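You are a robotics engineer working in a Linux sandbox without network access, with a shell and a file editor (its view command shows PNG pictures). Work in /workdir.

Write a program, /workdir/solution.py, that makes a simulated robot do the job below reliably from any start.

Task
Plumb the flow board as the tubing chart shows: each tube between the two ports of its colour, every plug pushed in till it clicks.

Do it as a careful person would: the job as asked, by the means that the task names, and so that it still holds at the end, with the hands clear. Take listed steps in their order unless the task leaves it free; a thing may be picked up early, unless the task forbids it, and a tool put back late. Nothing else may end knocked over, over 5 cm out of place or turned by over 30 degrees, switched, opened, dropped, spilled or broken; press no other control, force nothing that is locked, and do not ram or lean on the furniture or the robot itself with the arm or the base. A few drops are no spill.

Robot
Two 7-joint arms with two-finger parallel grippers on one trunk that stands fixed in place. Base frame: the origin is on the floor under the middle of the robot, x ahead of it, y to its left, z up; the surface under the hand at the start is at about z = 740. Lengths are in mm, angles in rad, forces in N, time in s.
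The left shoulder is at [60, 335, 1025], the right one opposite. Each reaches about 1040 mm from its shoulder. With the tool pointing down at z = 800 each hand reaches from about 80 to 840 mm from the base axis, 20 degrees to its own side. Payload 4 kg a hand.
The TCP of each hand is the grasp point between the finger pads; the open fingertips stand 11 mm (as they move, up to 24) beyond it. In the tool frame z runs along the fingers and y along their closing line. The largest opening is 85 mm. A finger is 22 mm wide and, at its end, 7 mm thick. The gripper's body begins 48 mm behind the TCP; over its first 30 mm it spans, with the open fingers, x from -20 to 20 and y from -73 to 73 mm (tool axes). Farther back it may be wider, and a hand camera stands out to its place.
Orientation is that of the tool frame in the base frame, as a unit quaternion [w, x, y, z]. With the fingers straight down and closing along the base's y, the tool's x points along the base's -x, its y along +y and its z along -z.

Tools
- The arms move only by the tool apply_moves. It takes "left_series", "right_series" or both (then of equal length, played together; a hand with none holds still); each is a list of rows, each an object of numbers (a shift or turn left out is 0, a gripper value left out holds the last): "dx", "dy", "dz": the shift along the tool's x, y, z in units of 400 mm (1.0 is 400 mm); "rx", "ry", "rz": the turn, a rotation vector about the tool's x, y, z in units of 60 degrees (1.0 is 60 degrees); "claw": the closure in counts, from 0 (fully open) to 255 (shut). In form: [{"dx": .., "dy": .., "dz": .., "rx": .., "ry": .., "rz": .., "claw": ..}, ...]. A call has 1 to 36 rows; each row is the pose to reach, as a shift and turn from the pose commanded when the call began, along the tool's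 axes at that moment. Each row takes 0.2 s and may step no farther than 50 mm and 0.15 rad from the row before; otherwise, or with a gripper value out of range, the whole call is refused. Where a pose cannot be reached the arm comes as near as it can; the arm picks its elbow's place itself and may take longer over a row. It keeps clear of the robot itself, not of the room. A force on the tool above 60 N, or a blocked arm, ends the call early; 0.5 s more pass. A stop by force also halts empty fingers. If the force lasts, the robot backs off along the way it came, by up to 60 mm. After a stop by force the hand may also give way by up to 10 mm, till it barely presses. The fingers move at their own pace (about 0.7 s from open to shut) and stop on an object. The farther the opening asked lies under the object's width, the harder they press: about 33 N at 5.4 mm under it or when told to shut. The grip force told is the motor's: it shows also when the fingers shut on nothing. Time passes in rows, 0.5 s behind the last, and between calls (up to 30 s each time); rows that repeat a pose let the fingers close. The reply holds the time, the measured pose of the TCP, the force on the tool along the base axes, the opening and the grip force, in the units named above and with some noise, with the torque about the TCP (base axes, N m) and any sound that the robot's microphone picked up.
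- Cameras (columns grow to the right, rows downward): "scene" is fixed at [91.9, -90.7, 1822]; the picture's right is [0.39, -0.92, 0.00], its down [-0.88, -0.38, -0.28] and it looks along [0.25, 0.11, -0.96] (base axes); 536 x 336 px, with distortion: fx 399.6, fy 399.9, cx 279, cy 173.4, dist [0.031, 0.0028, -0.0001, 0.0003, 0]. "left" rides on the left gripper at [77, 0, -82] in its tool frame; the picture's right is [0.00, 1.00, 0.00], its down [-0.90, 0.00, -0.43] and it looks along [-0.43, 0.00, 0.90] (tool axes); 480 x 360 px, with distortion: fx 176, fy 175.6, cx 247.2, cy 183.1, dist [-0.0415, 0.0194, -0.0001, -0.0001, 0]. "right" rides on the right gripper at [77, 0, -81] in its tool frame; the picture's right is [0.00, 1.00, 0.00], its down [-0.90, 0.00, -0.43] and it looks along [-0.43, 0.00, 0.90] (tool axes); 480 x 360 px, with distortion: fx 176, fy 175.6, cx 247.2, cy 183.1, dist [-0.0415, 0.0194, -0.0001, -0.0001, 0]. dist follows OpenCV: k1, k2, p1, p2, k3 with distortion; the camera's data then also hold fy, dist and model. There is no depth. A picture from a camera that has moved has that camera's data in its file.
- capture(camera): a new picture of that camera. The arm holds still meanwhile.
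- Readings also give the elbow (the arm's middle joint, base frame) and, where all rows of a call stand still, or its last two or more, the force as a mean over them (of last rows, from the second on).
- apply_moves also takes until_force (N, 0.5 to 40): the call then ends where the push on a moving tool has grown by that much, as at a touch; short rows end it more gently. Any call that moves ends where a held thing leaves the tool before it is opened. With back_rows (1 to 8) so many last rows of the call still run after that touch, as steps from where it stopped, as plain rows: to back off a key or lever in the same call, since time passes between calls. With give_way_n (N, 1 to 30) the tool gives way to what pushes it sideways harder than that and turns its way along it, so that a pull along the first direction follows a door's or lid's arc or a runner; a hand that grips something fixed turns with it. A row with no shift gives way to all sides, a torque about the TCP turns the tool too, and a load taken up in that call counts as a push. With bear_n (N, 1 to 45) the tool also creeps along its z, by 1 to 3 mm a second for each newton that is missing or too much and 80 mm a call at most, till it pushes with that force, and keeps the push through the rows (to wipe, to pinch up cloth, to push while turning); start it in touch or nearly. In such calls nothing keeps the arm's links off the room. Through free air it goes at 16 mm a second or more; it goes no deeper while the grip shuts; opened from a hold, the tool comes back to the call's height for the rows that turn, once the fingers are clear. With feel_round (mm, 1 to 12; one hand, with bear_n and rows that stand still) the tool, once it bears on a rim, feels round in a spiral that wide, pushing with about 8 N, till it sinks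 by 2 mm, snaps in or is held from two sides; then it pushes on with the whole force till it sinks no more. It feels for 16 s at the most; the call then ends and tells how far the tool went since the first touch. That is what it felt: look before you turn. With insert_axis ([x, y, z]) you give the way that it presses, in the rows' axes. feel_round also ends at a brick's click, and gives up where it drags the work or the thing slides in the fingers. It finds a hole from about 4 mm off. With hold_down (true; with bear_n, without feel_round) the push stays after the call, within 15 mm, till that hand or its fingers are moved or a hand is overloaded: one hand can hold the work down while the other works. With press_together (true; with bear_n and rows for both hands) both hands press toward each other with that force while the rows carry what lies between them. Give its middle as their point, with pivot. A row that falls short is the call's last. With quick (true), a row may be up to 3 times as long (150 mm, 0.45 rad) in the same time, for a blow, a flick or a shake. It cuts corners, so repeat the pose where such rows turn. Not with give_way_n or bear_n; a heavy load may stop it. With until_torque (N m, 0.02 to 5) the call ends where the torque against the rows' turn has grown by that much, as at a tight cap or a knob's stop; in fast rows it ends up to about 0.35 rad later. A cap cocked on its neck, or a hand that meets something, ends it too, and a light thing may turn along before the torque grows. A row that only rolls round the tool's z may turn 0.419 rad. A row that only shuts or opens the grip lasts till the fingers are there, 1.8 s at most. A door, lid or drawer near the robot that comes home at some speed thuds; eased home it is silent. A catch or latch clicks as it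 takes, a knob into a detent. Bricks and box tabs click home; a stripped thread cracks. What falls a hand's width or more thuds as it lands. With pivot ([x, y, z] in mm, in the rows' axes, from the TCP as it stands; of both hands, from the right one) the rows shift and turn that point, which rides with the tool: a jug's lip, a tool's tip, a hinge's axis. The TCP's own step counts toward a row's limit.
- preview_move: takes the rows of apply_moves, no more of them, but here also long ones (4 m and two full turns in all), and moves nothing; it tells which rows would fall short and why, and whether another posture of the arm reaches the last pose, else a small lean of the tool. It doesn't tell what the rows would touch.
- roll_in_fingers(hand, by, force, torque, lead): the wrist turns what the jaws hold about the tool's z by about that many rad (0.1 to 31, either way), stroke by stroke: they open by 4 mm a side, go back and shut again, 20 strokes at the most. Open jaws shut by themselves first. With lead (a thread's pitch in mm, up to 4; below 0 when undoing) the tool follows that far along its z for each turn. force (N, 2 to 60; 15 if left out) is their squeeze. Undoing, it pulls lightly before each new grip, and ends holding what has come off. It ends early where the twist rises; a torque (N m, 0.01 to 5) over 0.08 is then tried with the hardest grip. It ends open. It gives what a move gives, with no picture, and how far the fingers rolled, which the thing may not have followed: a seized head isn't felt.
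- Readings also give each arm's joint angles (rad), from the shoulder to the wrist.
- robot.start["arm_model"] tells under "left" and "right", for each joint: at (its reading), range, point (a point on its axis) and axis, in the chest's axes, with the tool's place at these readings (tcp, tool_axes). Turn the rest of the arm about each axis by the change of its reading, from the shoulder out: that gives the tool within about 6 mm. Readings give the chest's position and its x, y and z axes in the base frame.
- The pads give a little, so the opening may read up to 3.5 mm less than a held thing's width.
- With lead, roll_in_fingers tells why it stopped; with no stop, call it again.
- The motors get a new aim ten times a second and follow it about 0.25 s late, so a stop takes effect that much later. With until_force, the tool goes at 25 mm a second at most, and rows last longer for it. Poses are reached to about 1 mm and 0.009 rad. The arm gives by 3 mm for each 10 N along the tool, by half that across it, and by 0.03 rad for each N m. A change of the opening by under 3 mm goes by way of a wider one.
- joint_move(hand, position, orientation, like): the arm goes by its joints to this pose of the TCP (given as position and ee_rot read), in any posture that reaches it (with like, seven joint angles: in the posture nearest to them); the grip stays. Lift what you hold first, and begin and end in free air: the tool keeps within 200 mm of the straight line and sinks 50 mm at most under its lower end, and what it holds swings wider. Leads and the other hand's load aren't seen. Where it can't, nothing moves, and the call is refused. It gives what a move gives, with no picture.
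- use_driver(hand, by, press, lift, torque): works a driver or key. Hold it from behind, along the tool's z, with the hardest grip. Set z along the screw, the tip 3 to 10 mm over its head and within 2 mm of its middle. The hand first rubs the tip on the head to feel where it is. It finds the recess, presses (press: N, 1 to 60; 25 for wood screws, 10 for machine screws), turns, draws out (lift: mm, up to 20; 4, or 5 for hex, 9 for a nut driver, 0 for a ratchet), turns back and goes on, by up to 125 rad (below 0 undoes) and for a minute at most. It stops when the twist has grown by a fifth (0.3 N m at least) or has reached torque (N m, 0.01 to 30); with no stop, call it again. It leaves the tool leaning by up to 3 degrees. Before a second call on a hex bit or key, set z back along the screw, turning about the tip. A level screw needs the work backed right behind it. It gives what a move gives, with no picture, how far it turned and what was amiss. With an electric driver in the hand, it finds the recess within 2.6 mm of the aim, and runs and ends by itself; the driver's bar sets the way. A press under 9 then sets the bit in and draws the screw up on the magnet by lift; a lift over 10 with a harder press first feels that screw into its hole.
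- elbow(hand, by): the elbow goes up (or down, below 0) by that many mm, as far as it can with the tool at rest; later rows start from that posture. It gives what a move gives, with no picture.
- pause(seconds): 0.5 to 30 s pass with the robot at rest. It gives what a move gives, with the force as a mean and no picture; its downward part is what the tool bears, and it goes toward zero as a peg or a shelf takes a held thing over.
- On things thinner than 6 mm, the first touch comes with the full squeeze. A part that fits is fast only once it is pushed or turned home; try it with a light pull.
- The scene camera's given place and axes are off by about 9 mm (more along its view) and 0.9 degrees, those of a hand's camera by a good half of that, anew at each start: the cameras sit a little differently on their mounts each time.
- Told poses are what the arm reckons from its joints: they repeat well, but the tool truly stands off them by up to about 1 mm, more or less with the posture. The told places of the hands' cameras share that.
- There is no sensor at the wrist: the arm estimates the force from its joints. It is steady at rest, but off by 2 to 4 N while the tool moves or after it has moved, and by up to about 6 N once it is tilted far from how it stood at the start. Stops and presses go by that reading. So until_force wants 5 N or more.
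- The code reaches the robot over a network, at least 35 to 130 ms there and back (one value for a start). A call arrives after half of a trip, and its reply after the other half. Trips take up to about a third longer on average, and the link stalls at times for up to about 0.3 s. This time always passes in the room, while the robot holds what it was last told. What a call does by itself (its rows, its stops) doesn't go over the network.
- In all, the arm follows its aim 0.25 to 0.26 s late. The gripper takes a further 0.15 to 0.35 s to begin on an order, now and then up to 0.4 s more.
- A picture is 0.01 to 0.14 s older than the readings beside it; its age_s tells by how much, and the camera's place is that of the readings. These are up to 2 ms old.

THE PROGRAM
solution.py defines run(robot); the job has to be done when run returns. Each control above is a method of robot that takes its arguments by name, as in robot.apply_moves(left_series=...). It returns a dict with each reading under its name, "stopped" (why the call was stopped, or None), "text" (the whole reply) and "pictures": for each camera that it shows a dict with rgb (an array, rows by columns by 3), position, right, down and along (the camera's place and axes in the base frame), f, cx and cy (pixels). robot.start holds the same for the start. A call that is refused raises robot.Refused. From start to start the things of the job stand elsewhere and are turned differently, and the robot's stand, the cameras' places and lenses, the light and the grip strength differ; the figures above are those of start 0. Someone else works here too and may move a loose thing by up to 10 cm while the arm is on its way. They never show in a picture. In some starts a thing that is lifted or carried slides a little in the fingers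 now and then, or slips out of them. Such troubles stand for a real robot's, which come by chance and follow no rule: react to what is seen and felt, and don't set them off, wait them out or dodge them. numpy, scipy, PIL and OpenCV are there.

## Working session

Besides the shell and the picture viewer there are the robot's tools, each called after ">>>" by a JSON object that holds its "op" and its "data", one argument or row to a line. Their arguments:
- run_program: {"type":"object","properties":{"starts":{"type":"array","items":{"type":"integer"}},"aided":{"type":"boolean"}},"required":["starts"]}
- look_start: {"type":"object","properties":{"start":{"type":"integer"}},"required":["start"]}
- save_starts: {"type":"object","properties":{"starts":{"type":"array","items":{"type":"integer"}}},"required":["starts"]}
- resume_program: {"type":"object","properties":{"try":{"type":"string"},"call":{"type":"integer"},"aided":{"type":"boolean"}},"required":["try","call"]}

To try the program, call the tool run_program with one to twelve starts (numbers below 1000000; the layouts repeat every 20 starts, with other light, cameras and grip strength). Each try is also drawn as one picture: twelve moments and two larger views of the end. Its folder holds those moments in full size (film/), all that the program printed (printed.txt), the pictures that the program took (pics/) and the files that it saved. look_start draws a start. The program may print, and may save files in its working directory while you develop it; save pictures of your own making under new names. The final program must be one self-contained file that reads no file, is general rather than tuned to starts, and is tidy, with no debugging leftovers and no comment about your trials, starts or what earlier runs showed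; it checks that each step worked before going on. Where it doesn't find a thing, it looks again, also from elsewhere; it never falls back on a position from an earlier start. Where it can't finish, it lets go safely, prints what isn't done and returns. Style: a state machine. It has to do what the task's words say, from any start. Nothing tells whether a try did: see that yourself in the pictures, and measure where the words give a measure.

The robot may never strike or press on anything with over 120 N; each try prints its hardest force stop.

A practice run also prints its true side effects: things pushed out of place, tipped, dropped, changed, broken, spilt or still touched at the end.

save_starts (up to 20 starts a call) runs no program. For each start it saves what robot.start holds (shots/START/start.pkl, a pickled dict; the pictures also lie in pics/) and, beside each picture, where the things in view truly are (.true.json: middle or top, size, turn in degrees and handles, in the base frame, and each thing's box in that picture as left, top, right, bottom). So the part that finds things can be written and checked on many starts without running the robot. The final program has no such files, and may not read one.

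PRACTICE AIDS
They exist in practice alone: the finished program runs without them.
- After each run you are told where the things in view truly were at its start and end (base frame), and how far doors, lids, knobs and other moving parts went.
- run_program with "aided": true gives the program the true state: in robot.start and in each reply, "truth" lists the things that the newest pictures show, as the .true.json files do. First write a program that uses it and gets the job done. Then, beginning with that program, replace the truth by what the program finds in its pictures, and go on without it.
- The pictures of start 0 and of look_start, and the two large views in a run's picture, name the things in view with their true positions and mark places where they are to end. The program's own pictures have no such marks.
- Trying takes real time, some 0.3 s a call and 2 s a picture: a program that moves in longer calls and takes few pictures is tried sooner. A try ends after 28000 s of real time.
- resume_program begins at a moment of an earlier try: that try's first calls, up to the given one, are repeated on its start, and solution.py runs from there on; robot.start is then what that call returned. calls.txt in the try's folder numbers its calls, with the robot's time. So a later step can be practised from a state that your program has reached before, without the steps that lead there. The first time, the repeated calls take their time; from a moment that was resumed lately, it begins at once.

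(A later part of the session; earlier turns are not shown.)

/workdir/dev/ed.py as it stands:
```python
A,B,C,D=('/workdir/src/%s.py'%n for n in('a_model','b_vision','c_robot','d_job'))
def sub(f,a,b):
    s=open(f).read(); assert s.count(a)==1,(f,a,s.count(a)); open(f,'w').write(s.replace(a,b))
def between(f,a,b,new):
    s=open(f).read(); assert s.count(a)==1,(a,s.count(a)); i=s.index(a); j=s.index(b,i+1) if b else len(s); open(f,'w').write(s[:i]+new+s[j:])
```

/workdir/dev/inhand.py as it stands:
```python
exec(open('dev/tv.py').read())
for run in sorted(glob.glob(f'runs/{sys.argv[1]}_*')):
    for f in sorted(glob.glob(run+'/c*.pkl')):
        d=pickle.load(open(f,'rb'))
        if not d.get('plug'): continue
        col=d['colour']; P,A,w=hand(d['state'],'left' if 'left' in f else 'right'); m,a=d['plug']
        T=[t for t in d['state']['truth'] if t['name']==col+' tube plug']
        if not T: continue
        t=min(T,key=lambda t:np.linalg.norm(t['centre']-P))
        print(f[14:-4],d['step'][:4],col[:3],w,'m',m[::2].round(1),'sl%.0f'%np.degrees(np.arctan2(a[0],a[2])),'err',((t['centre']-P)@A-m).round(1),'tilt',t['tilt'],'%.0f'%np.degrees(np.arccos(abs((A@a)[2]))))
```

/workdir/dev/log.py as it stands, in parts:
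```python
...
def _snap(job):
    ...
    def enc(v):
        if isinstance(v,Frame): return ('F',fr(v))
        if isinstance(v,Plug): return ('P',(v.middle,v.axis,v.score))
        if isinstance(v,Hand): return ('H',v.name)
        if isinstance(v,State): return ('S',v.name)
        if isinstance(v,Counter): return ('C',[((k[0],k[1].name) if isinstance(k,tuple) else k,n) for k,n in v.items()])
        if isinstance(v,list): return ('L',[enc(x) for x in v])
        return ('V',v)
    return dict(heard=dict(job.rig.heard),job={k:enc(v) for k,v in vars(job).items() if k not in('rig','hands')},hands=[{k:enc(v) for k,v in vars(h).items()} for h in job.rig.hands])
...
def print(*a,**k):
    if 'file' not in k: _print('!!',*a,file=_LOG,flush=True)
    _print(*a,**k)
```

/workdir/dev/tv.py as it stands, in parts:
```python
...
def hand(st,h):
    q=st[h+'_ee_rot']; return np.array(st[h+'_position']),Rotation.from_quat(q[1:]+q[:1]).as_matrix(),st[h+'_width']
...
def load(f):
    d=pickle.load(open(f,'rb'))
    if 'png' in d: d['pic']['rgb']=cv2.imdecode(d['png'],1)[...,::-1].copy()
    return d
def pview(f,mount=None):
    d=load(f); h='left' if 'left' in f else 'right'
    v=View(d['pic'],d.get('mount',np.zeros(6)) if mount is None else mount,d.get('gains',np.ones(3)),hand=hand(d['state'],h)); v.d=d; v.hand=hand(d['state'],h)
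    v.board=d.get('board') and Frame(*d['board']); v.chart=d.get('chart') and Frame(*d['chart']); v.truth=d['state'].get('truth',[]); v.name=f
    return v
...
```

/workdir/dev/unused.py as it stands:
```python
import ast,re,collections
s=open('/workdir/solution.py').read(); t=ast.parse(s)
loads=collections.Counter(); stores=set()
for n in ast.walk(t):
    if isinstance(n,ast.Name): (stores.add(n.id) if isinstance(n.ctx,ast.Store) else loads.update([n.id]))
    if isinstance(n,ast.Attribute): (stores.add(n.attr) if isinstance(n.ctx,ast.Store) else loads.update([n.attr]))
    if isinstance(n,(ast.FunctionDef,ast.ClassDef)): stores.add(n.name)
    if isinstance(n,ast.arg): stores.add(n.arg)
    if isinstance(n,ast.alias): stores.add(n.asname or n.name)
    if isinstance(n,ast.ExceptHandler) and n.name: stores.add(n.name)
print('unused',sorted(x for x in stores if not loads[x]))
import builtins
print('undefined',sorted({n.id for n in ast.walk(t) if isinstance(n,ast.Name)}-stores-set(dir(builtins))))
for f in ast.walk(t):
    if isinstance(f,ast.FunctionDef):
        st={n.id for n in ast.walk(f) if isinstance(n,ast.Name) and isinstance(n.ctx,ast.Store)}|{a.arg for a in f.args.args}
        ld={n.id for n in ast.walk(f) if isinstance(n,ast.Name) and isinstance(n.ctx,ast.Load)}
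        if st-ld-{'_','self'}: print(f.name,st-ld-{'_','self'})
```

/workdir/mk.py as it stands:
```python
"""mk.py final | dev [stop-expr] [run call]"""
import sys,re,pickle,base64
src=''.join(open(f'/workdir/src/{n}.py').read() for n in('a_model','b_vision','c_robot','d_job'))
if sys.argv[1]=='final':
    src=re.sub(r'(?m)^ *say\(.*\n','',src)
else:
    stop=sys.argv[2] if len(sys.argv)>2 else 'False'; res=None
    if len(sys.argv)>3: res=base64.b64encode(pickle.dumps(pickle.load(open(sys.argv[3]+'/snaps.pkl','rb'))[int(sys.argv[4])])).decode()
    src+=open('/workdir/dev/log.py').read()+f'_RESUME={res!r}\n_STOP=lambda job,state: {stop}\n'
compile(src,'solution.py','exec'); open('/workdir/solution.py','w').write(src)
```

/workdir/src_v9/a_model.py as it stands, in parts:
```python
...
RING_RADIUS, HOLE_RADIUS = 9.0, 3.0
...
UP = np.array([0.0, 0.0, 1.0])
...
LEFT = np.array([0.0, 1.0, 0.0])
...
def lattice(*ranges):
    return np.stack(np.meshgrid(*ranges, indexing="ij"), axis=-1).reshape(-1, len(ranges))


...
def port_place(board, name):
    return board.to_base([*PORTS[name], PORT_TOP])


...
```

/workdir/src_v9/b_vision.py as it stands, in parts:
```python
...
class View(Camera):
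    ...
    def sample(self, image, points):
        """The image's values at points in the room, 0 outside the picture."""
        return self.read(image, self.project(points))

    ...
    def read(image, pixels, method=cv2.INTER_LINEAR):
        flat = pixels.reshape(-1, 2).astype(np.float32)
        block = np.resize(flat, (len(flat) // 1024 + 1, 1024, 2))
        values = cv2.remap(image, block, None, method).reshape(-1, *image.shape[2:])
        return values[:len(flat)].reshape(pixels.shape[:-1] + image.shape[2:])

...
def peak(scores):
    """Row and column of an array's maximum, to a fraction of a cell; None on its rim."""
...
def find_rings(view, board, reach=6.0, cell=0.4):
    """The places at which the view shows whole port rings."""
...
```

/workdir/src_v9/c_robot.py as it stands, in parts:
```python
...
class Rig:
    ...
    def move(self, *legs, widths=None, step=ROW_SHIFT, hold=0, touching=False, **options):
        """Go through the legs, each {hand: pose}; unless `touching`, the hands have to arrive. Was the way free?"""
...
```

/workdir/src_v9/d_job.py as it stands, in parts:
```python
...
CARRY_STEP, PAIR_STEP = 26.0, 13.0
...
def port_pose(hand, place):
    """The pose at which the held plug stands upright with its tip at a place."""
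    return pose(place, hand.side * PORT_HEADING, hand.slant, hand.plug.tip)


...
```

```bash
cd /workdir; python mk.py final; cp solution.py final_v9.py; rm -rf src_v9; cp -r src src_v9; for r in 031 035 044; do python dev/inhand.py $r | grep PLUG | python -c "
import sys,re
n=0
for l in sys.stdin:
    e=[float(x) for x in re.search(r'err \[(.*?)\]',l).group(1).split()]; t=float(l.split()[-2]); n+=1
    if max(map(abs,e))>2.6 or t>7: print('$r',l.strip())
print(n)"; done; cat dev/zoom.py; cat dev/tv.py
```

```text
031 62/c079_left PLUG bla 13.6 m [-1.2 25.1] sl41 err [-3.3 -0.3  1.3] tilt 2 0
031 62/c086_left PLUG bla 13.6 m [-1.2 25.1] sl41 err [-2.9 -0.7  1.5] tilt 2 0
031 62/c184_right PLUG gre 14.1 m [ 4.  20.9] sl40 err [ 4.5 -0.3  7.3] tilt 1 0
031 62/c197_right PLUG gre 13.6 m [ 4.  20.9] sl40 err [ 3.1 -0.2 -5.7] tilt 75 1
031 63/c319_left PLUG red 14.1 m [ 3.5 19.8] sl43 err [-0.7  0.3  1.7] tilt 8 0
031 63/c325_left PLUG red 14.1 m [ 3.5 19.8] sl43 err [-1.2 -0.   1.8] tilt 8 0
031 70/c263_left PLUG yel 13.9 m [ 4.1 20.3] sl37 err [ 3.1 -0.2 -2.9] tilt 5 0
031 70/c270_left PLUG yel 13.9 m [ 4.1 20.3] sl37 err [ 3.  -0.1 -2.6] tilt 5 0
031 70/c320_right PLUG red 13.6 m [-1.5 24.4] sl42 err [-0.   0.6  3.7] tilt 1 0
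031 71/c160_left PLUG gre 13.4 m [-1.4 25.7] sl42 err [-8.8  0.4 -9.7] tilt 2 0
031 71/c164_left PLUG gre 13.4 m [-1.4 25.7] sl42 err [-8.5 -0.2 -8.8] tilt 1 0
031 71/c176_left PLUG gre 13.4 m [-1.4 25.7] sl42 err [-8.9  0.2 -9.1] tilt 1 0
031 75/c268_right PLUG yel 13.6 m [-1.9 25.2] sl42 err [-0.1  0.4  2.8] tilt 1 0
031 76/c076_left PLUG bla 13.6 m [-2.3 25.2] sl42 err [ 0.3  0.4 -1.8] tilt 27 0
031 76/c085_left PLUG bla 13.6 m [-2.3 25.2] sl42 err [ 0.4 -0.9 -3.4] tilt 33 0
031 76/c097_left PLUG bla 13.6 m [-2.3 25.2] sl42 err [ 0.2 -0.8 -3.3] tilt 35 0
031 76/c107_left PLUG bla 13.6 m [-2.3 25.2] sl42 err [ 0.4  0.  -3.2] tilt 37 0
031 77/c180_right PLUG blu 13.7 m [-1.3 25.2] sl42 err [ 1.3 -0.4  0.5] tilt 9 0
031 77/c233_right PLUG yel 13.7 m [-1.7 25. ] sl42 err [-2.6 -0.9  4.2] tilt 1 0
031 77/c239_right PLUG yel 13.7 m [-1.7 25. ] sl42 err [-2.3 -0.7  4.4] tilt 0 0
031 77/c249_right PLUG yel 13.7 m [-1.7 25. ] sl42 err [-6.5 -1.   1.6] tilt 11 0
031 77/c259_right PLUG yel 13.7 m [-1.7 25. ] sl42 err [-6.4 -0.8  1.1] tilt 11 0
159
035 136/c080_left PLUG bla 13.7 m [-1.8 24.9] sl42 err [ 0.6 -0.  -2.2] tilt 34 0
035 136/c089_left PLUG bla 13.7 m [-1.8 24.9] sl42 err [ 1.2 -0.  -1.8] tilt 34 1
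035 136/c101_left PLUG bla 13.7 m [-1.8 24.9] sl42 err [ 1.1 -0.5 -2.5] tilt 40 0
035 136/c111_left PLUG bla 13.7 m [-1.8 24.9] sl42 err [ 1.2 -0.2 -2.3] tilt 40 0
035 136/c215_left PLUG gre 13.7 m [-0.9 24.5] sl42 err [ 0.1 -0.5  3.3] tilt 1 0
143
044 141/c321_right PLUG red 13.6 m [-1.4 24.7] sl42 err [-2.2  0.3 -3.5] tilt 10 0
044 141/c331_right PLUG red 13.6 m [-1.4 24.7] sl42 err [-2.  -0.  -3.8] tilt 10 0
044 142/c183_right PLUG blu 13.7 m [-1.6 24.8] sl43 err [-1.2  1.8  2.9] tilt 1 0
044 142/c233_right PLUG yel 13.7 m [-1.4 24.7] sl42 err [-0.8  1.5  3.3] tilt 0 0
044 146/c383_left PLUG red 13.7 m [ 3.7 19.9] sl40 err [ 9.1 -0.  -6.8] tilt 14 0
044 146/c396_left PLUG red 13.7 m [ 3.7 19.9] sl40 err [ 8.8 -0.4 -7.7] tilt 25 0
044 146/c404_left PLUG red 13.7 m [ 3.7 19.9] sl40 err [ 8.7  0.2 -7.6] tilt 25 0
044 150/c268_left PLUG yel 14.0 m [ 2.8 19. ] sl39 err [-2.2  0.9  4. ] tilt 1 0
044 150/c274_left PLUG yel 14.0 m [ 2.8 19. ] sl39 err [-2.8  0.9  3.9] tilt 1 0
044 200/c245_left PLUG yel 14.0 m [ 4.2 20.3] sl39 err [ 2.8  0.2 -2.7] tilt 2 0
044 200/c252_left PLUG yel 14.0 m [ 4.2 20.3] sl39 err [ 2.9  0.4 -2.5] tilt 2 0
151
exec(open('dev/tv.py').read())
ims=[]
for a in sys.argv[1:]:
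    run,n,name=a.split(':'); f=glob.glob(f'runs/{run}/c{int(n):03d}_*.pkl')[0]; v=pview(f)
    c=v.project(port_place(v.board,name.replace('_',' '))); sc=4; r=50
    M=np.array([[sc,0,(r-c[0])*sc],[0,sc,(r*1.1-c[1])*sc]])
    im=cv2.warpAffine(np.clip(v.rgb*170/np.percentile(v.rgb,80),0,255).astype(np.uint8)[...,::-1].copy(),M,(2*r*sc,2*r*sc),flags=cv2.INTER_CUBIC)[::-1,::-1].copy()
    cv2.putText(im,a,(4,14),0,0.45,(0,0,255)); ims.append(im)
sheet('a',ims,3)
import pickle,json,sys,time
exec(open('src/a_model.py').read()+open('src/b_vision.py').read())
np.set_printoptions(precision=2,suppress=True,linewidth=170)
def hand(st,h):
    q=st[h+'_ee_rot']; return np.array(st[h+'_position']),Rotation.from_quat(q[1:]+q[:1]).as_matrix(),st[h+'_width']
def truth(s):
    th={}
    for c in ('scene','left','right'):
        for t in json.load(open(f'shots/{s}/pics/000_{c}.true.json'))['things']: th[(t['name'],tuple(t['centre']))]=t
    return list(th.values())
def load(f):
    d=pickle.load(open(f,'rb'))
    if 'png' in d: d['pic']['rgb']=cv2.imdecode(d['png'],1)[...,::-1].copy()
    return d
def pview(f,mount=None):
    d=load(f); h='left' if 'left' in f else 'right'
    v=View(d['pic'],d.get('mount',np.zeros(6)) if mount is None else mount,d.get('gains',np.ones(3)),hand=hand(d['state'],h)); v.d=d; v.hand=hand(d['state'],h)
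    v.board=d.get('board') and Frame(*d['board']); v.chart=d.get('chart') and Frame(*d['chart']); v.truth=d['state'].get('truth',[]); v.name=f
    return v
def tplugs(v,col): return [np.array(t['centre']) for t in v.truth if t['name']==col+' tube plug']
import glob
def say(*a): pass
def crop(v,plugs,sc=7,r=42,flip=True):
    c=v.project(plugs[0].middle); M=np.array([[sc,0,(r*0.6-c[0])*sc],[0,sc,(r-c[1])*sc]])
    im=cv2.warpAffine(np.clip(v.rgb*170/np.percentile(v.rgb,80),0,255).astype(np.uint8)[...,::-1].copy(),M,(int(1.2*r*sc),2*r*sc),flags=cv2.INTER_CUBIC)
    for p,col in zip(plugs,((0,255,0),(255,0,255),(255,255,0))):
        for q in v.project(outline_points(v,p.middle[None],p.axis[None],edge_marks()[0])[0]): cv2.circle(im,tuple(np.rint(M@[*q,1]).astype(int).tolist()),2,col,-1)
    return im[::-1,::-1] if flip else im
def sheet(name,ims,cols):
    ims=ims+[ims[0]*0]*(-len(ims)%cols)
    cv2.imwrite(f'v/{name}.png',np.vstack([np.hstack(ims[k:k+cols]) for k in range(0,len(ims),cols)]))
```

```bash
cd /workdir; for p in "031_start63 282" "031_start72 355" "031_start78 324" "035_start115 294" "044_start141 298" "044_start146 297"; do set -- $p; echo -n "$1: "; grep -A32 "^== PLUG_IN red after call $2" runs/$1/log.txt | grep -o "capture c[0-9]*" | head -2 | tr '\n' ' '; echo; done | tee /tmp/l; python dev/zoom.py $(sed -E 's/: capture c([0-9]+) capture c([0-9]+) */:\1:injector_1/' /tmp/l) $(sed -E 's/: capture c([0-9]+) capture c([0-9]+) */:\2:injector_1/' /tmp/l); python -c "
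import cv2,numpy as np
a=cv2.imread('v/a.png'); r=[a[i*400:(i+1)*400] for i in range(4)]
cv2.imwrite('v/a.png',cv2.resize(np.vstack([np.hstack(r[:2]),np.hstack(r[2:])]),None,fx=0.8,fy=0.8,interpolation=cv2.INTER_AREA))"
```

```text
031_start63: capture c285 capture c295 
031_start72: capture c358 capture c368 
031_start78: capture c327 capture c337 
035_start115: capture c297 capture c307 
044_start141: capture c301 capture c311 
044_start146: capture c300 capture c310 
```

View /workdir/v/a.png

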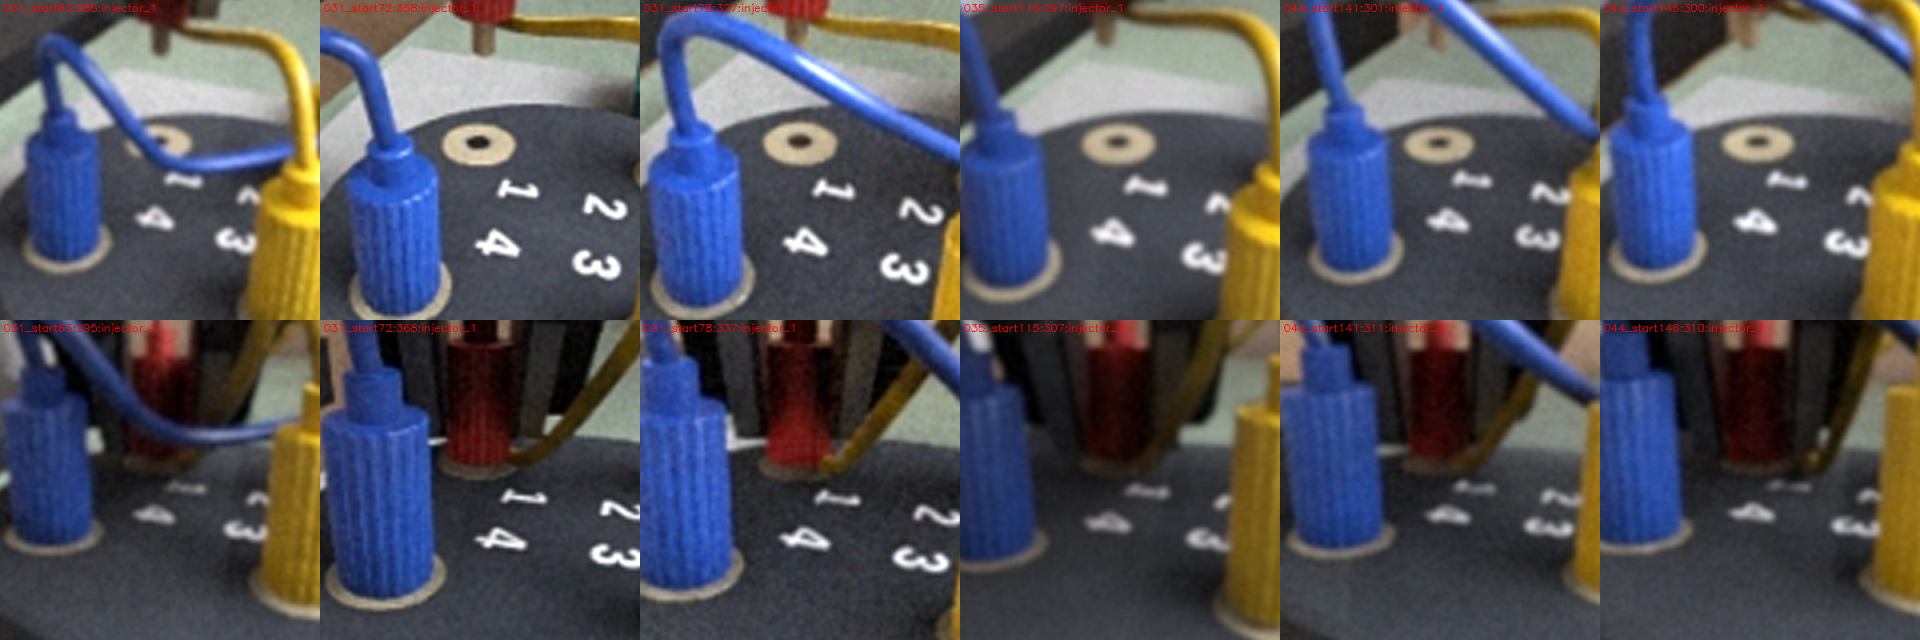

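```bash
cd /workdir; python - <<'E'
exec(open('dev/ed.py').read())
between(D, "        heights = (25,) if", "        rig.move(*legs, step=PAIR_STEP, hold=1)", '''        # Come down on the inner side: a tube over the port then goes under the sloping fingers, not under their tips.
        beside = port + sum(other.side * 25 * LEFT for other in followers)
        legs = [{hand: port_pose(hand, beside + height * UP),
                 **{other: port_pose(other, port + (height + 50) * UP + other.side * 165 * LEFT)
                    for other in followers}}
                for height in (150 if followers and np.linalg.norm(hand.tip - port) > 60 else 70, 25)]
''')
E
python mk.py dev "job.pushes['injector 1']>0" runs/044_start146 297
```

```text
(no output)
```

>>> {"op": "resume_program", "data": {
  "try": "runs/044_start146",
  "call": 297,
  "aided": true
}}

```text
start 146: the program ran to its end; ended at 580 s after 22 calls; force stops 0; side effects: flow red tube a is still touched; picture: runs/045_start146/film.png
truly, at the start (base frame, mm): red tube middle [406.0, -253.0, 743.0]; red tube plug middle [313.0, -221.0, 747.0], turned 89.0 degrees; red tube plug middle [314.0, -287.0, 747.0], turned 88.0 degrees; yellow tube middle [580.0, -179.0, 743.0]; yellow tube plug middle [548.0, -24.0, 747.0], turned 8.0 degrees; yellow tube plug middle [611.0, -334.0, 747.0], turned -172.0 degrees; blue tube middle [466.0, -331.0, 743.0]; blue tube plug middle [407.0, -253.0, 747.0], turned 144.0 degrees; blue tube plug middle [371.0, -309.0, 747.0], turned 54.0 degrees; green tube middle [385.0, 357.0, 743.0]; green tube plug middle [289.0, 375.0, 747.0], turned 97.0 degrees; green tube plug middle [299.0, 310.0, 747.0], turned 97.0 degrees; black tube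 middle [502.0, 276.0, 743.0]; black tube plug middle [404.0, 273.0, 747.0], turned 110.0 degrees; black tube plug middle [428.0, 212.0, 747.0], turned 110.0 degrees; tubing chart middle [710.0, 78.0, 873.0], turned -101.0 degrees
truly, at the end (base frame, mm): red tube middle [357.0, 144.0, 908.0]; red tube plug middle [343.0, 236.0, 880.0], turned 90.0 degrees; red tube plug middle [343.0, 72.0, 796.0], turned -71.0 degrees; yellow tube middle [348.0, 57.0, 836.0]; yellow tube plug middle [389.0, 69.0, 795.0], turned 78.0 degrees; yellow tube plug middle [386.0, 22.0, 795.0], turned -69.0 degrees; blue tube middle [413.0, 35.0, 808.0]; blue tube plug middle [340.0, 25.0, 795.0], turned 92.0 degrees; blue tube plug middle [430.0, -31.0, 795.0], turned -71.0 degrees; green tube middle [375.0, -157.0, 870.0]; green tube plug middle [351.0, -91.0, 795.0], turned 71.0 degrees; green tube plug middle [422.0, -156.0, 795.0], turned -96.0 degrees; black tube middle [318.0, -110.0, 877.0]; black tube plug middle [301.0, -43.0, 795.0], turned 71.0 degrees; black tube plug middle [348.0, -136.0, 795.0], turned -92.0 degrees; flow board middle [371.0, -7.0, 762.0], turned -93.0 degrees
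```

```bash
cd /workdir; python mk.py dev "job.pushes['injector 1']>0" runs/044_start141 298
```

```text
(no output)
```

>>> {"op": "resume_program", "data": {
  "try": "runs/044_start141",
  "call": 298,
  "aided": true
}}

```text
start 141: the program ran to its end; ended at 592 s after 27 calls; force stops 0; side effects: flow red tube a is still touched; picture: runs/046_start141/film.png
truly, at the start (base frame, mm): red tube middle [532.0, -277.0, 744.0]; red tube plug middle [441.0, -242.0, 747.0], turned -94.0 degrees; red tube plug middle [439.0, -306.0, 747.0], turned -75.0 degrees; yellow tube middle [577.0, -278.0, 744.0]; yellow tube plug middle [537.0, -125.0, 747.0], turned 15.0 degrees; yellow tube plug middle [610.0, -432.0, 747.0], turned -167.0 degrees; blue tube middle [392.0, -321.0, 742.0]; blue tube plug middle [292.0, -294.0, 747.0], turned 118.0 degrees; blue tube plug middle [328.0, -350.0, 747.0], turned 122.0 degrees; green tube middle [416.0, 403.0, 743.0]; green tube plug middle [323.0, 433.0, 747.0], turned 90.0 degrees; green tube plug middle [326.0, 367.0, 747.0], turned 90.0 degrees; black tube middle [505.0, 244.0, 743.0]; black tube plug middle [414.0, 280.0, 747.0], turned 86.0 degrees; black tube plug middle [412.0, 214.0, 747.0], turned 86.0 degrees; flow board middle [392.0, -3.0, 762.0], turned -89.0 degrees
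truly, at the end (base frame, mm): red tube middle [376.0, 145.0, 906.0]; red tube plug middle [357.0, 236.0, 881.0], turned 92.0 degrees; red tube plug middle [358.0, 74.0, 795.0], turned -69.0 degrees; yellow tube middle [368.0, 69.0, 824.0]; yellow tube plug middle [404.0, 74.0, 795.0], turned 80.0 degrees; yellow tube plug middle [405.0, 28.0, 795.0], turned -71.0 degrees; blue tube middle [420.0, 24.0, 808.0]; blue tube plug middle [358.0, 26.0, 795.0], turned 25.0 degrees; blue tube plug middle [452.0, -22.0, 796.0], turned -70.0 degrees; green tube middle [407.0, -151.0, 871.0]; green tube plug middle [378.0, -88.0, 795.0], turned 71.0 degrees; green tube plug middle [454.0, -147.0, 795.0], turned -96.0 degrees; black tube middle [382.0, -73.0, 801.0]; black tube plug middle [325.0, -45.0, 795.0], turned 16.0 degrees; black tube plug middle [379.0, -134.0, 795.0], turned -91.0 degrees; flow board middle [392.0, -3.0, 762.0], turned -89.0 degrees
```

```bash
cd /workdir; python mk.py dev "job.pushes['injector 1']>0" runs/035_start115 294
```

```text
(no output)
```

>>> {"op": "resume_program", "data": {
  "try": "runs/035_start115",
  "call": 294,
  "aided": true
}}

```text
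start 115: the program ran to its end; ended at 527 s after 23 calls; force stops 0; side effects: flow red tube a is still touched; picture: runs/047_start115/film.png
truly, at the start (base frame, mm): red tube middle [397.0, -241.0, 743.0]; red tube plug middle [317.0, -185.0, 747.0], turned 73.0 degrees; red tube plug middle [300.0, -248.0, 747.0], turned 73.0 degrees; yellow tube middle [477.0, -224.0, 743.0]; yellow tube plug middle [469.0, -67.0, 747.0], turned 0.0 degrees; yellow tube plug middle [486.0, -382.0, 747.0], turned 180.0 degrees; blue tube middle [339.0, -398.0, 743.0]; blue tube plug middle [271.0, -328.0, 747.0], turned 62.0 degrees; green tube middle [421.0, 352.0, 743.0]; green tube plug middle [361.0, 429.0, 747.0], turned 56.0 degrees; green tube plug middle [326.0, 373.0, 747.0], turned 56.0 degrees; black tube middle [342.0, 295.0, 743.0]; black tube plug middle [253.0, 335.0, 747.0], turned 83.0 degrees; black tube plug middle [247.0, 270.0, 747.0], turned 83.0 degrees; flow board middle [321.0, 52.0, 762.0], turned -93.0 degrees; tubing chart middle [674.0, 48.0, 873.0], turned -104.0 degrees
truly, at the end (base frame, mm): red tube middle [309.0, 203.0, 906.0]; red tube plug middle [292.0, 296.0, 881.0], turned 86.0 degrees; red tube plug middle [292.0, 130.0, 795.0], turned -70.0 degrees; yellow tube middle [299.0, 121.0, 832.0]; yellow tube plug middle [338.0, 128.0, 795.0], turned 74.0 degrees; yellow tube plug middle [336.0, 81.0, 796.0], turned -68.0 degrees; blue tube middle [302.0, 17.0, 838.0]; blue tube plug middle [380.0, 28.0, 796.0], turned -70.0 degrees; blue tube plug middle [290.0, 84.0, 795.0], turned 46.0 degrees; green tube middle [330.0, -94.0, 874.0]; green tube plug middle [301.0, -32.0, 795.0], turned 70.0 degrees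; green tube plug middle [373.0, -97.0, 795.0], turned -91.0 degrees; black tube middle [264.0, -54.0, 876.0]; black tube plug middle [251.0, 16.0, 795.0], turned 71.0 degrees; flow board middle [321.0, 52.0, 762.0], turned -93.0 degrees; tubing chart middle [674.0, 48.0, 873.0], turned -104.0 degrees
```

```bash
cd /workdir; grep -H "pushed\|rings\|above\|^!!" runs/04[567]_*/log.txt | cut -c1-140
```

```text
runs/045_start146/log.txt:   # rings {}
runs/045_start146/log.txt:   # rings {}
runs/045_start146/log.txt:   # above [ 0.12 -0.06  3.54]
runs/045_start146/log.txt:   # pushed [  0.5    0.78 -10.78] 1
runs/046_start141/log.txt:   # rings {}
runs/046_start141/log.txt:   # rings {}
runs/046_start141/log.txt:   # above [-0.05  0.33  2.87]
runs/046_start141/log.txt:   # pushed [ 0.13  0.49 -0.7 ] 0
runs/046_start141/log.txt:   # pushed [ 0.66 -0.15 -9.57] 1
runs/047_start115/log.txt:   # rings {}
runs/047_start115/log.txt:   # rings {}
runs/047_start115/log.txt:   # above [ 0.13 -0.17  3.39]
runs/047_start115/log.txt:   # pushed [  0.43  -0.44 -10.57] 1
```

```bash
cd /workdir; python dev/zoom.py 045_start146:300:injector_1 046_start141:301:injector_1 047_start115:297:injector_1; sed -n 146,188p src/b_vision.py
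```

```text
def peak(scores):
    """Row and column of an array's maximum, to a fraction of a cell; None on its rim."""
    row, column = np.unravel_index(scores.argmax(), scores.shape)
    if not (0 < row < scores.shape[0] - 1 and 0 < column < scores.shape[1] - 1):
        return None
    lines = (scores[row - 1:row + 2, column], scores[row, column - 1:column + 2])
    return np.array([row, column]) + [(a - c) / (2 * (a - 2 * b + c) - 1e-9) for a, b, c in lines]


def find_rings(view, board, reach=6.0, cell=0.4):
    """The places at which the view shows whole port rings."""
    steps = cell * np.arange(-round((11.6 + reach) / cell), round((11.6 + reach) / cell) + 1)
    patch = lattice(steps, steps, [0.0]).reshape(len(steps), len(steps), 3)
    rim = round(reach / cell)
    radius = np.linalg.norm(patch, axis=2)[rim:-rim, rim:-rim]
    ring = ((radius < RING_RADIUS) - 0.6 * (radius < HOLE_RADIUS)).astype(np.float32)
    ring = cv2.GaussianBlur(ring, (0, 0), 2)
    found = {}
    for name in RINGED_PORTS:
        middle = port_place(board, name)
        if view.sample(view.free, middle + patch[rim:-rim, rim:-rim]).min() < 1:
            continue
        grey = view.sample(view.rgb, middle + patch).mean(axis=2)
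        scores = cv2.matchTemplate(grey, ring, cv2.TM_CCOEFF_NORMED)
        best = peak(scores)
        if best is not None and scores.max() > 0.8:
            found[name] = middle + np.append((best - rim) * cell, 0)
    return found


def aligned(board, rings):
    """The board's frame, shifted and turned to where these rings are seen."""
    def frame(x):
        return Frame(*(board.origin + (x[0], x[1], 0)), board.yaw + x[2])

    def misses(x):
        return np.append([port_place(frame(x), name) - place for name, place in rings.items()], 0.3 * x[2])

    return frame(least_squares(misses, np.zeros(3)).x)

Traceback (most recent call last):
  File "/workdir/dev/zoom.py", line 4, in <module>
    run,n,name=a.split(':'); f=glob.glob(f'runs/{run}/c{int(n):03d}_*.pkl')[0]; v=pview(f)
                               ~~~~~~~~~~~~~~~~~~~~~~~~~~~~~~~~~~~~~~~~~~~~^^^
IndexError: list index out of range
```

View /workdir/v/a.png

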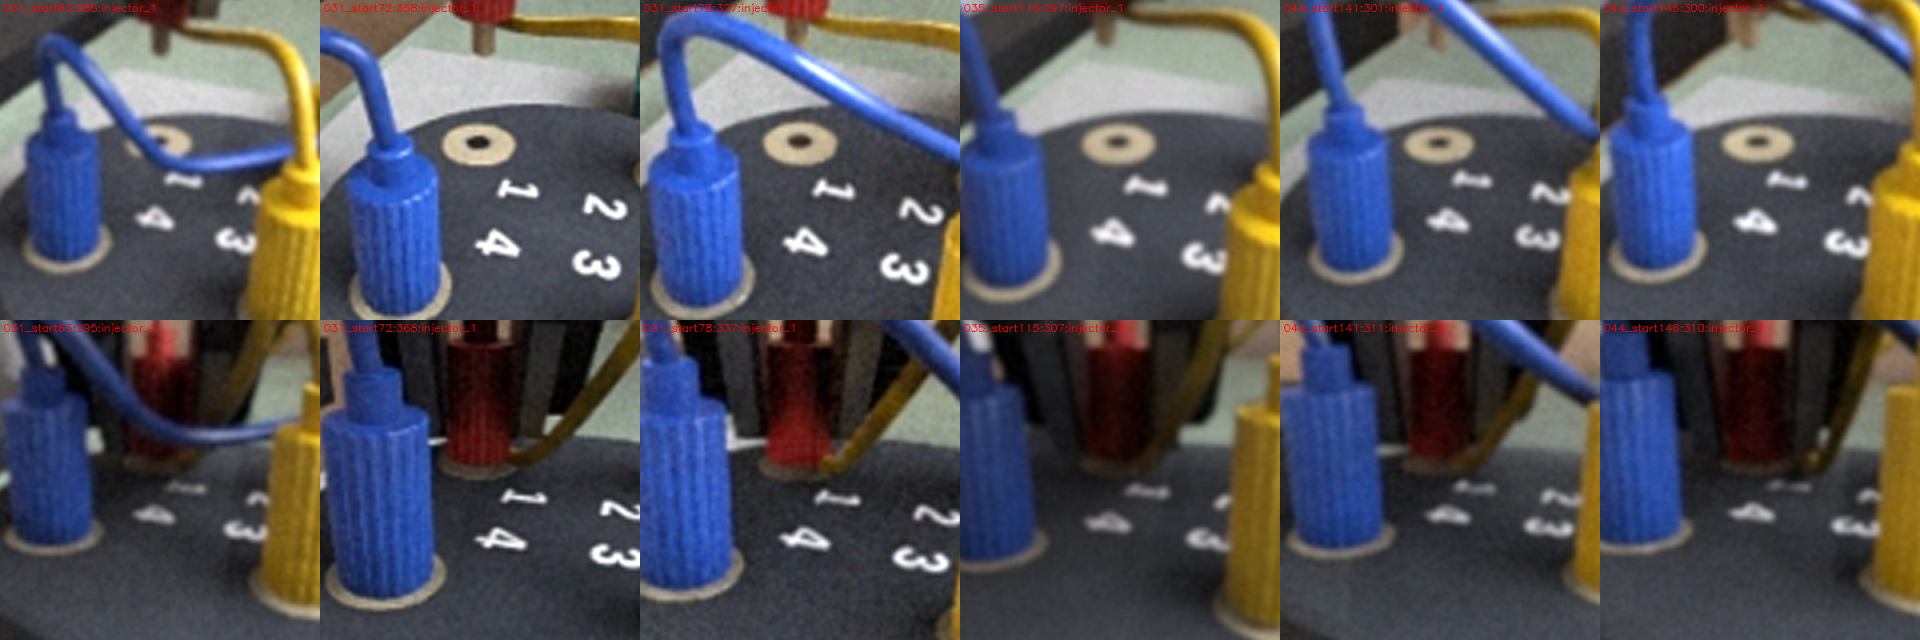

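```bash
cd /workdir; python dev/zoom.py $(for r in 045_start146 046_start141 047_start115; do n=$(ls runs/$r | grep -o "^c[0-9]*_right" | head -1 | tr -dc 0-9); echo $r:$n:injector_1; done)
```

```text
(no output)
```

View /workdir/v/a.png

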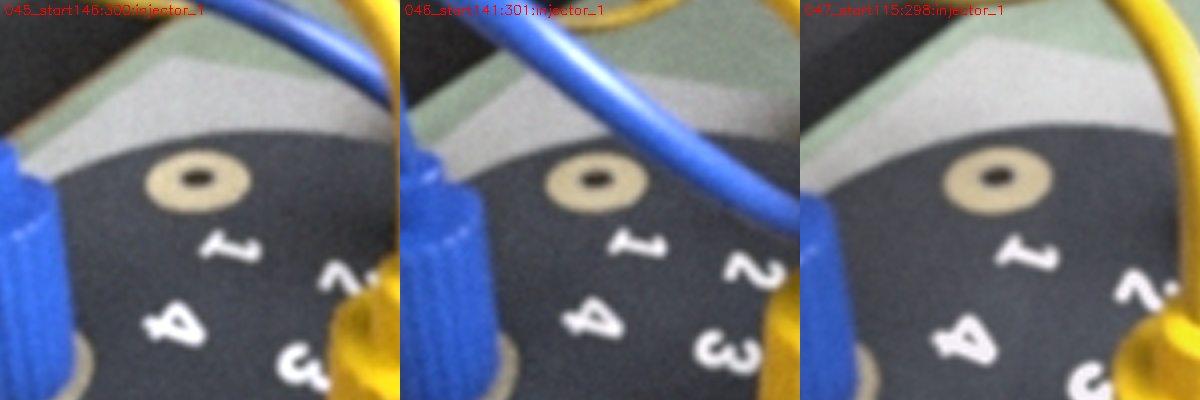

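```bash
cd /workdir; cat > dev/x2.py <<'E'
exec(open('dev/tv.py').read())
cell=0.4; reach=20
steps = cell * np.arange(-round((11.6 + reach) / cell), round((11.6 + reach) / cell) + 1)
patch = lattice(steps, steps, [0.0]).reshape(len(steps), len(steps), 3)
rim = round(reach / cell)
radius = np.linalg.norm(patch, axis=2)[rim:-rim, rim:-rim]
ring = cv2.GaussianBlur(((radius < RING_RADIUS) - 0.6 * (radius < HOLE_RADIUS)).astype(np.float32),(0,0),2)
for f in ['runs/045_start146/c300_right.pkl','runs/046_start141/c301_right.pkl','runs/047_start115/c298_right.pkl','runs/044_start146/c300_right.pkl','runs/044_start141/c301_right.pkl']:
    v=pview(f); m=port_place(v.board,'injector 1')
    grey=v.sample(v.rgb,m+patch).mean(axis=2); s=cv2.matchTemplate(grey,ring,cv2.TM_CCOEFF_NORMED)
    s2=cv2.matchTemplate(grey,ring,cv2.TM_CCOEFF_NORMED,mask=(radius<12).astype(np.uint8))
    print(f,v.sample(v.free,m+patch[rim:-rim,rim:-rim]).min(),s.max(),s2.max(),peak(s),peak(s2),find_rings(v,v.board,20))
E
python dev/x2.py; sed -n 52,98p src/b_vision.py
```

```text
runs/045_start146/c300_right.pkl 1.0 0.9539746 0.9536011 [49.31 49.81] [49.18 49.95] {'pump': array([409.12, 130.3 , 785.05]), 'injector 1': array([342.1 ,  70.87, 785.05])}
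runs/046_start141/c301_right.pkl 1.0 0.94787997 0.9526002 [49.52 48.58] [49.38 48.69] {'injector 1': array([357.49,  72.  , 786.2 ])}
runs/047_start115/c298_right.pkl 1.0 0.95522565 0.95592797 [49.46 50.54] [49.29 50.68] {'pump': array([358.5 , 191.15, 785.27]), 'injector 1': array([291.95, 131.28, 785.27])}
runs/044_start146/c300_right.pkl 1.0 0.9398111 0.9419554 [48.58 51.03] [48.4  51.34] {'injector 1': array([341.81,  71.36, 785.05])}
runs/044_start141/c301_right.pkl 1.0 0.9365549 0.94512945 [50.12 49.37] [49.85 49.22] {'injector 1': array([357.73,  72.32, 786.2 ])}
class View(Camera):
    """A picture that is looked up by points in the room. `hand` is (TCP, tool axes, opening)."""

    def __init__(self, picture, mount=np.zeros(6), gains=np.ones(3), hand=None):
        super().__init__(picture, mount)
        self.rgb = (picture["rgb"] * gains).astype(np.float32)
        self.free = np.ones(self.rgb.shape[:2], np.float32)
        if hand is not None:
            self._hide_fingers(*hand)
        self._layers = {}

    def _hide_fingers(self, position, axes, width):
        corners = [self.project(position + lattice(*box) @ axes.T) for box in finger_boxes(width)]
        for pad, *links in (corners[:4], corners[4:]):
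            for outline in (pad, np.vstack(links[:2]), links[2]):
                cv2.fillConvexPoly(self.free, cv2.convexHull(np.rint(outline).astype(np.int32)), 0)

    def sample(self, image, points):
        """The image's values at points in the room, 0 outside the picture."""
        return self.read(image, self.project(points))

    @staticmethod
    def read(image, pixels, method=cv2.INTER_LINEAR):
        flat = pixels.reshape(-1, 2).astype(np.float32)
        block = np.resize(flat, (len(flat) // 1024 + 1, 1024, 2))
        values = cv2.remap(image, block, None, method).reshape(-1, *image.shape[2:])
        return values[:len(flat)].reshape(pixels.shape[:-1] + image.shape[2:])

    def layers(self, colour, distance):
        """Likeness to the colour, likeness to a plug's tip, and visibility, for plugs this far away."""
        width = 2 * BODY[2] * self.focal / max(distance, 100)
        size = 7 + 6 * int(width / 4)
        if (colour, size) not in self._layers:
            smooth = cv2.GaussianBlur(self.rgb, (0, 0), 0.6)
            ground = cv2.morphologyEx(smooth.max(axis=2), cv2.MORPH_CLOSE,
                                      cv2.getStructuringElement(cv2.MORPH_ELLIPSE, (size, size)))
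            maps = [likeness(smooth, name, ground) * self.free for name in (colour, "tan")]
            self._layers[colour, size] = np.dstack(maps + [self.free]).astype(np.float32)
        return self._layers[colour, size]

    def shows(self, colour, points):
        """The layers' values at points in the room."""
        distance = np.linalg.norm(points.reshape(-1, 3)[::20] - self.position, axis=1).min()
        return self.sample(self.layers(colour, distance), points)


# ---------------------------------------------------------------- board and chart
```

```bash
cd /workdir; python -c "
import pickle; print(pickle.load(open('runs/044_start146/snaps.pkl','rb'))[297]['job']['seated'])"; sed -i "s/        return ('V',v)/        return ('V',set(v) if isinstance(v,set) else v)/" dev/log.py; python mk.py final; awk 'length>120' solution.py; python dev/unused.py; cp solution.py final_v9.py; rm -rf src_v9; cp -r src src_v9; sed -n '/def plug_in/,/def beside_loops/p' solution.py
```

```text
('V', {'cell out', 'pump', 'injector 1', 'cell in', 'column in', 'injector 3', 'column out', 'waste', 'injector 4', 'injector 2'})
unused ['_', 'catch', 'check', 'choose_tube', 'find_board', 'finish', 'pick_up', 'plug_in', 'press_again', 'put_down', 'recover', 'run', 'seek_board', 'swap', 'unplug']
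undefined []
    def plug_in(self):
        """The right hand goes first, so that the left one tips the loop away from the free ports."""
        rig = self.rig
        *followers, hand = [hand for hand in self.hands if hand.ready]
        name = self.port_of(hand)
        port = port_place(hand.board, name)
        # Come down on the inner side: a tube over the port then goes under the sloping fingers, not under their tips.
        beside = port + sum(other.side * 25 * LEFT for other in followers)
        legs = [{hand: port_pose(hand, beside + height * UP),
                 **{other: port_pose(other, port + (height + 50) * UP + other.side * 165 * LEFT)
                    for other in followers}}
                for height in (150 if followers and np.linalg.norm(hand.tip - port) > 60 else 70, 25)]
        rig.move(*legs, step=PAIR_STEP, hold=1)
        if not (self.sight_ports(hand, port) or self.board_sought):
            return State.SEEK_BOARD
        port, self.board_sought = port_place(hand.board, name), False
        if self.pushes[name]:
            self.sweep(hand, port, hand.heading + (130, 180, 230, 0)[self.pushes[name] % 4])
        self.pushes[name] += 1
        snaps = rig.heard["snap"]
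        try:
            self.push_home(hand, port, 5 if self.pushes[name] % 2 else 9, snaps)
        finally:
            if rig.heard["snap"] > snaps:
                self.seated.add(name)
        if name not in self.seated:
            rig.nudge(hand, 40 * UP, step=10)
            hand.ready = self.pushes[name] % 2 == 1
            raise Setback(f"the plug didn't click in the port '{name}'")
        self.withdraw(hand, swerve=self.beside_loops(hand))
        return self.next_for_tube()

    def beside_loops(self, hand):
```

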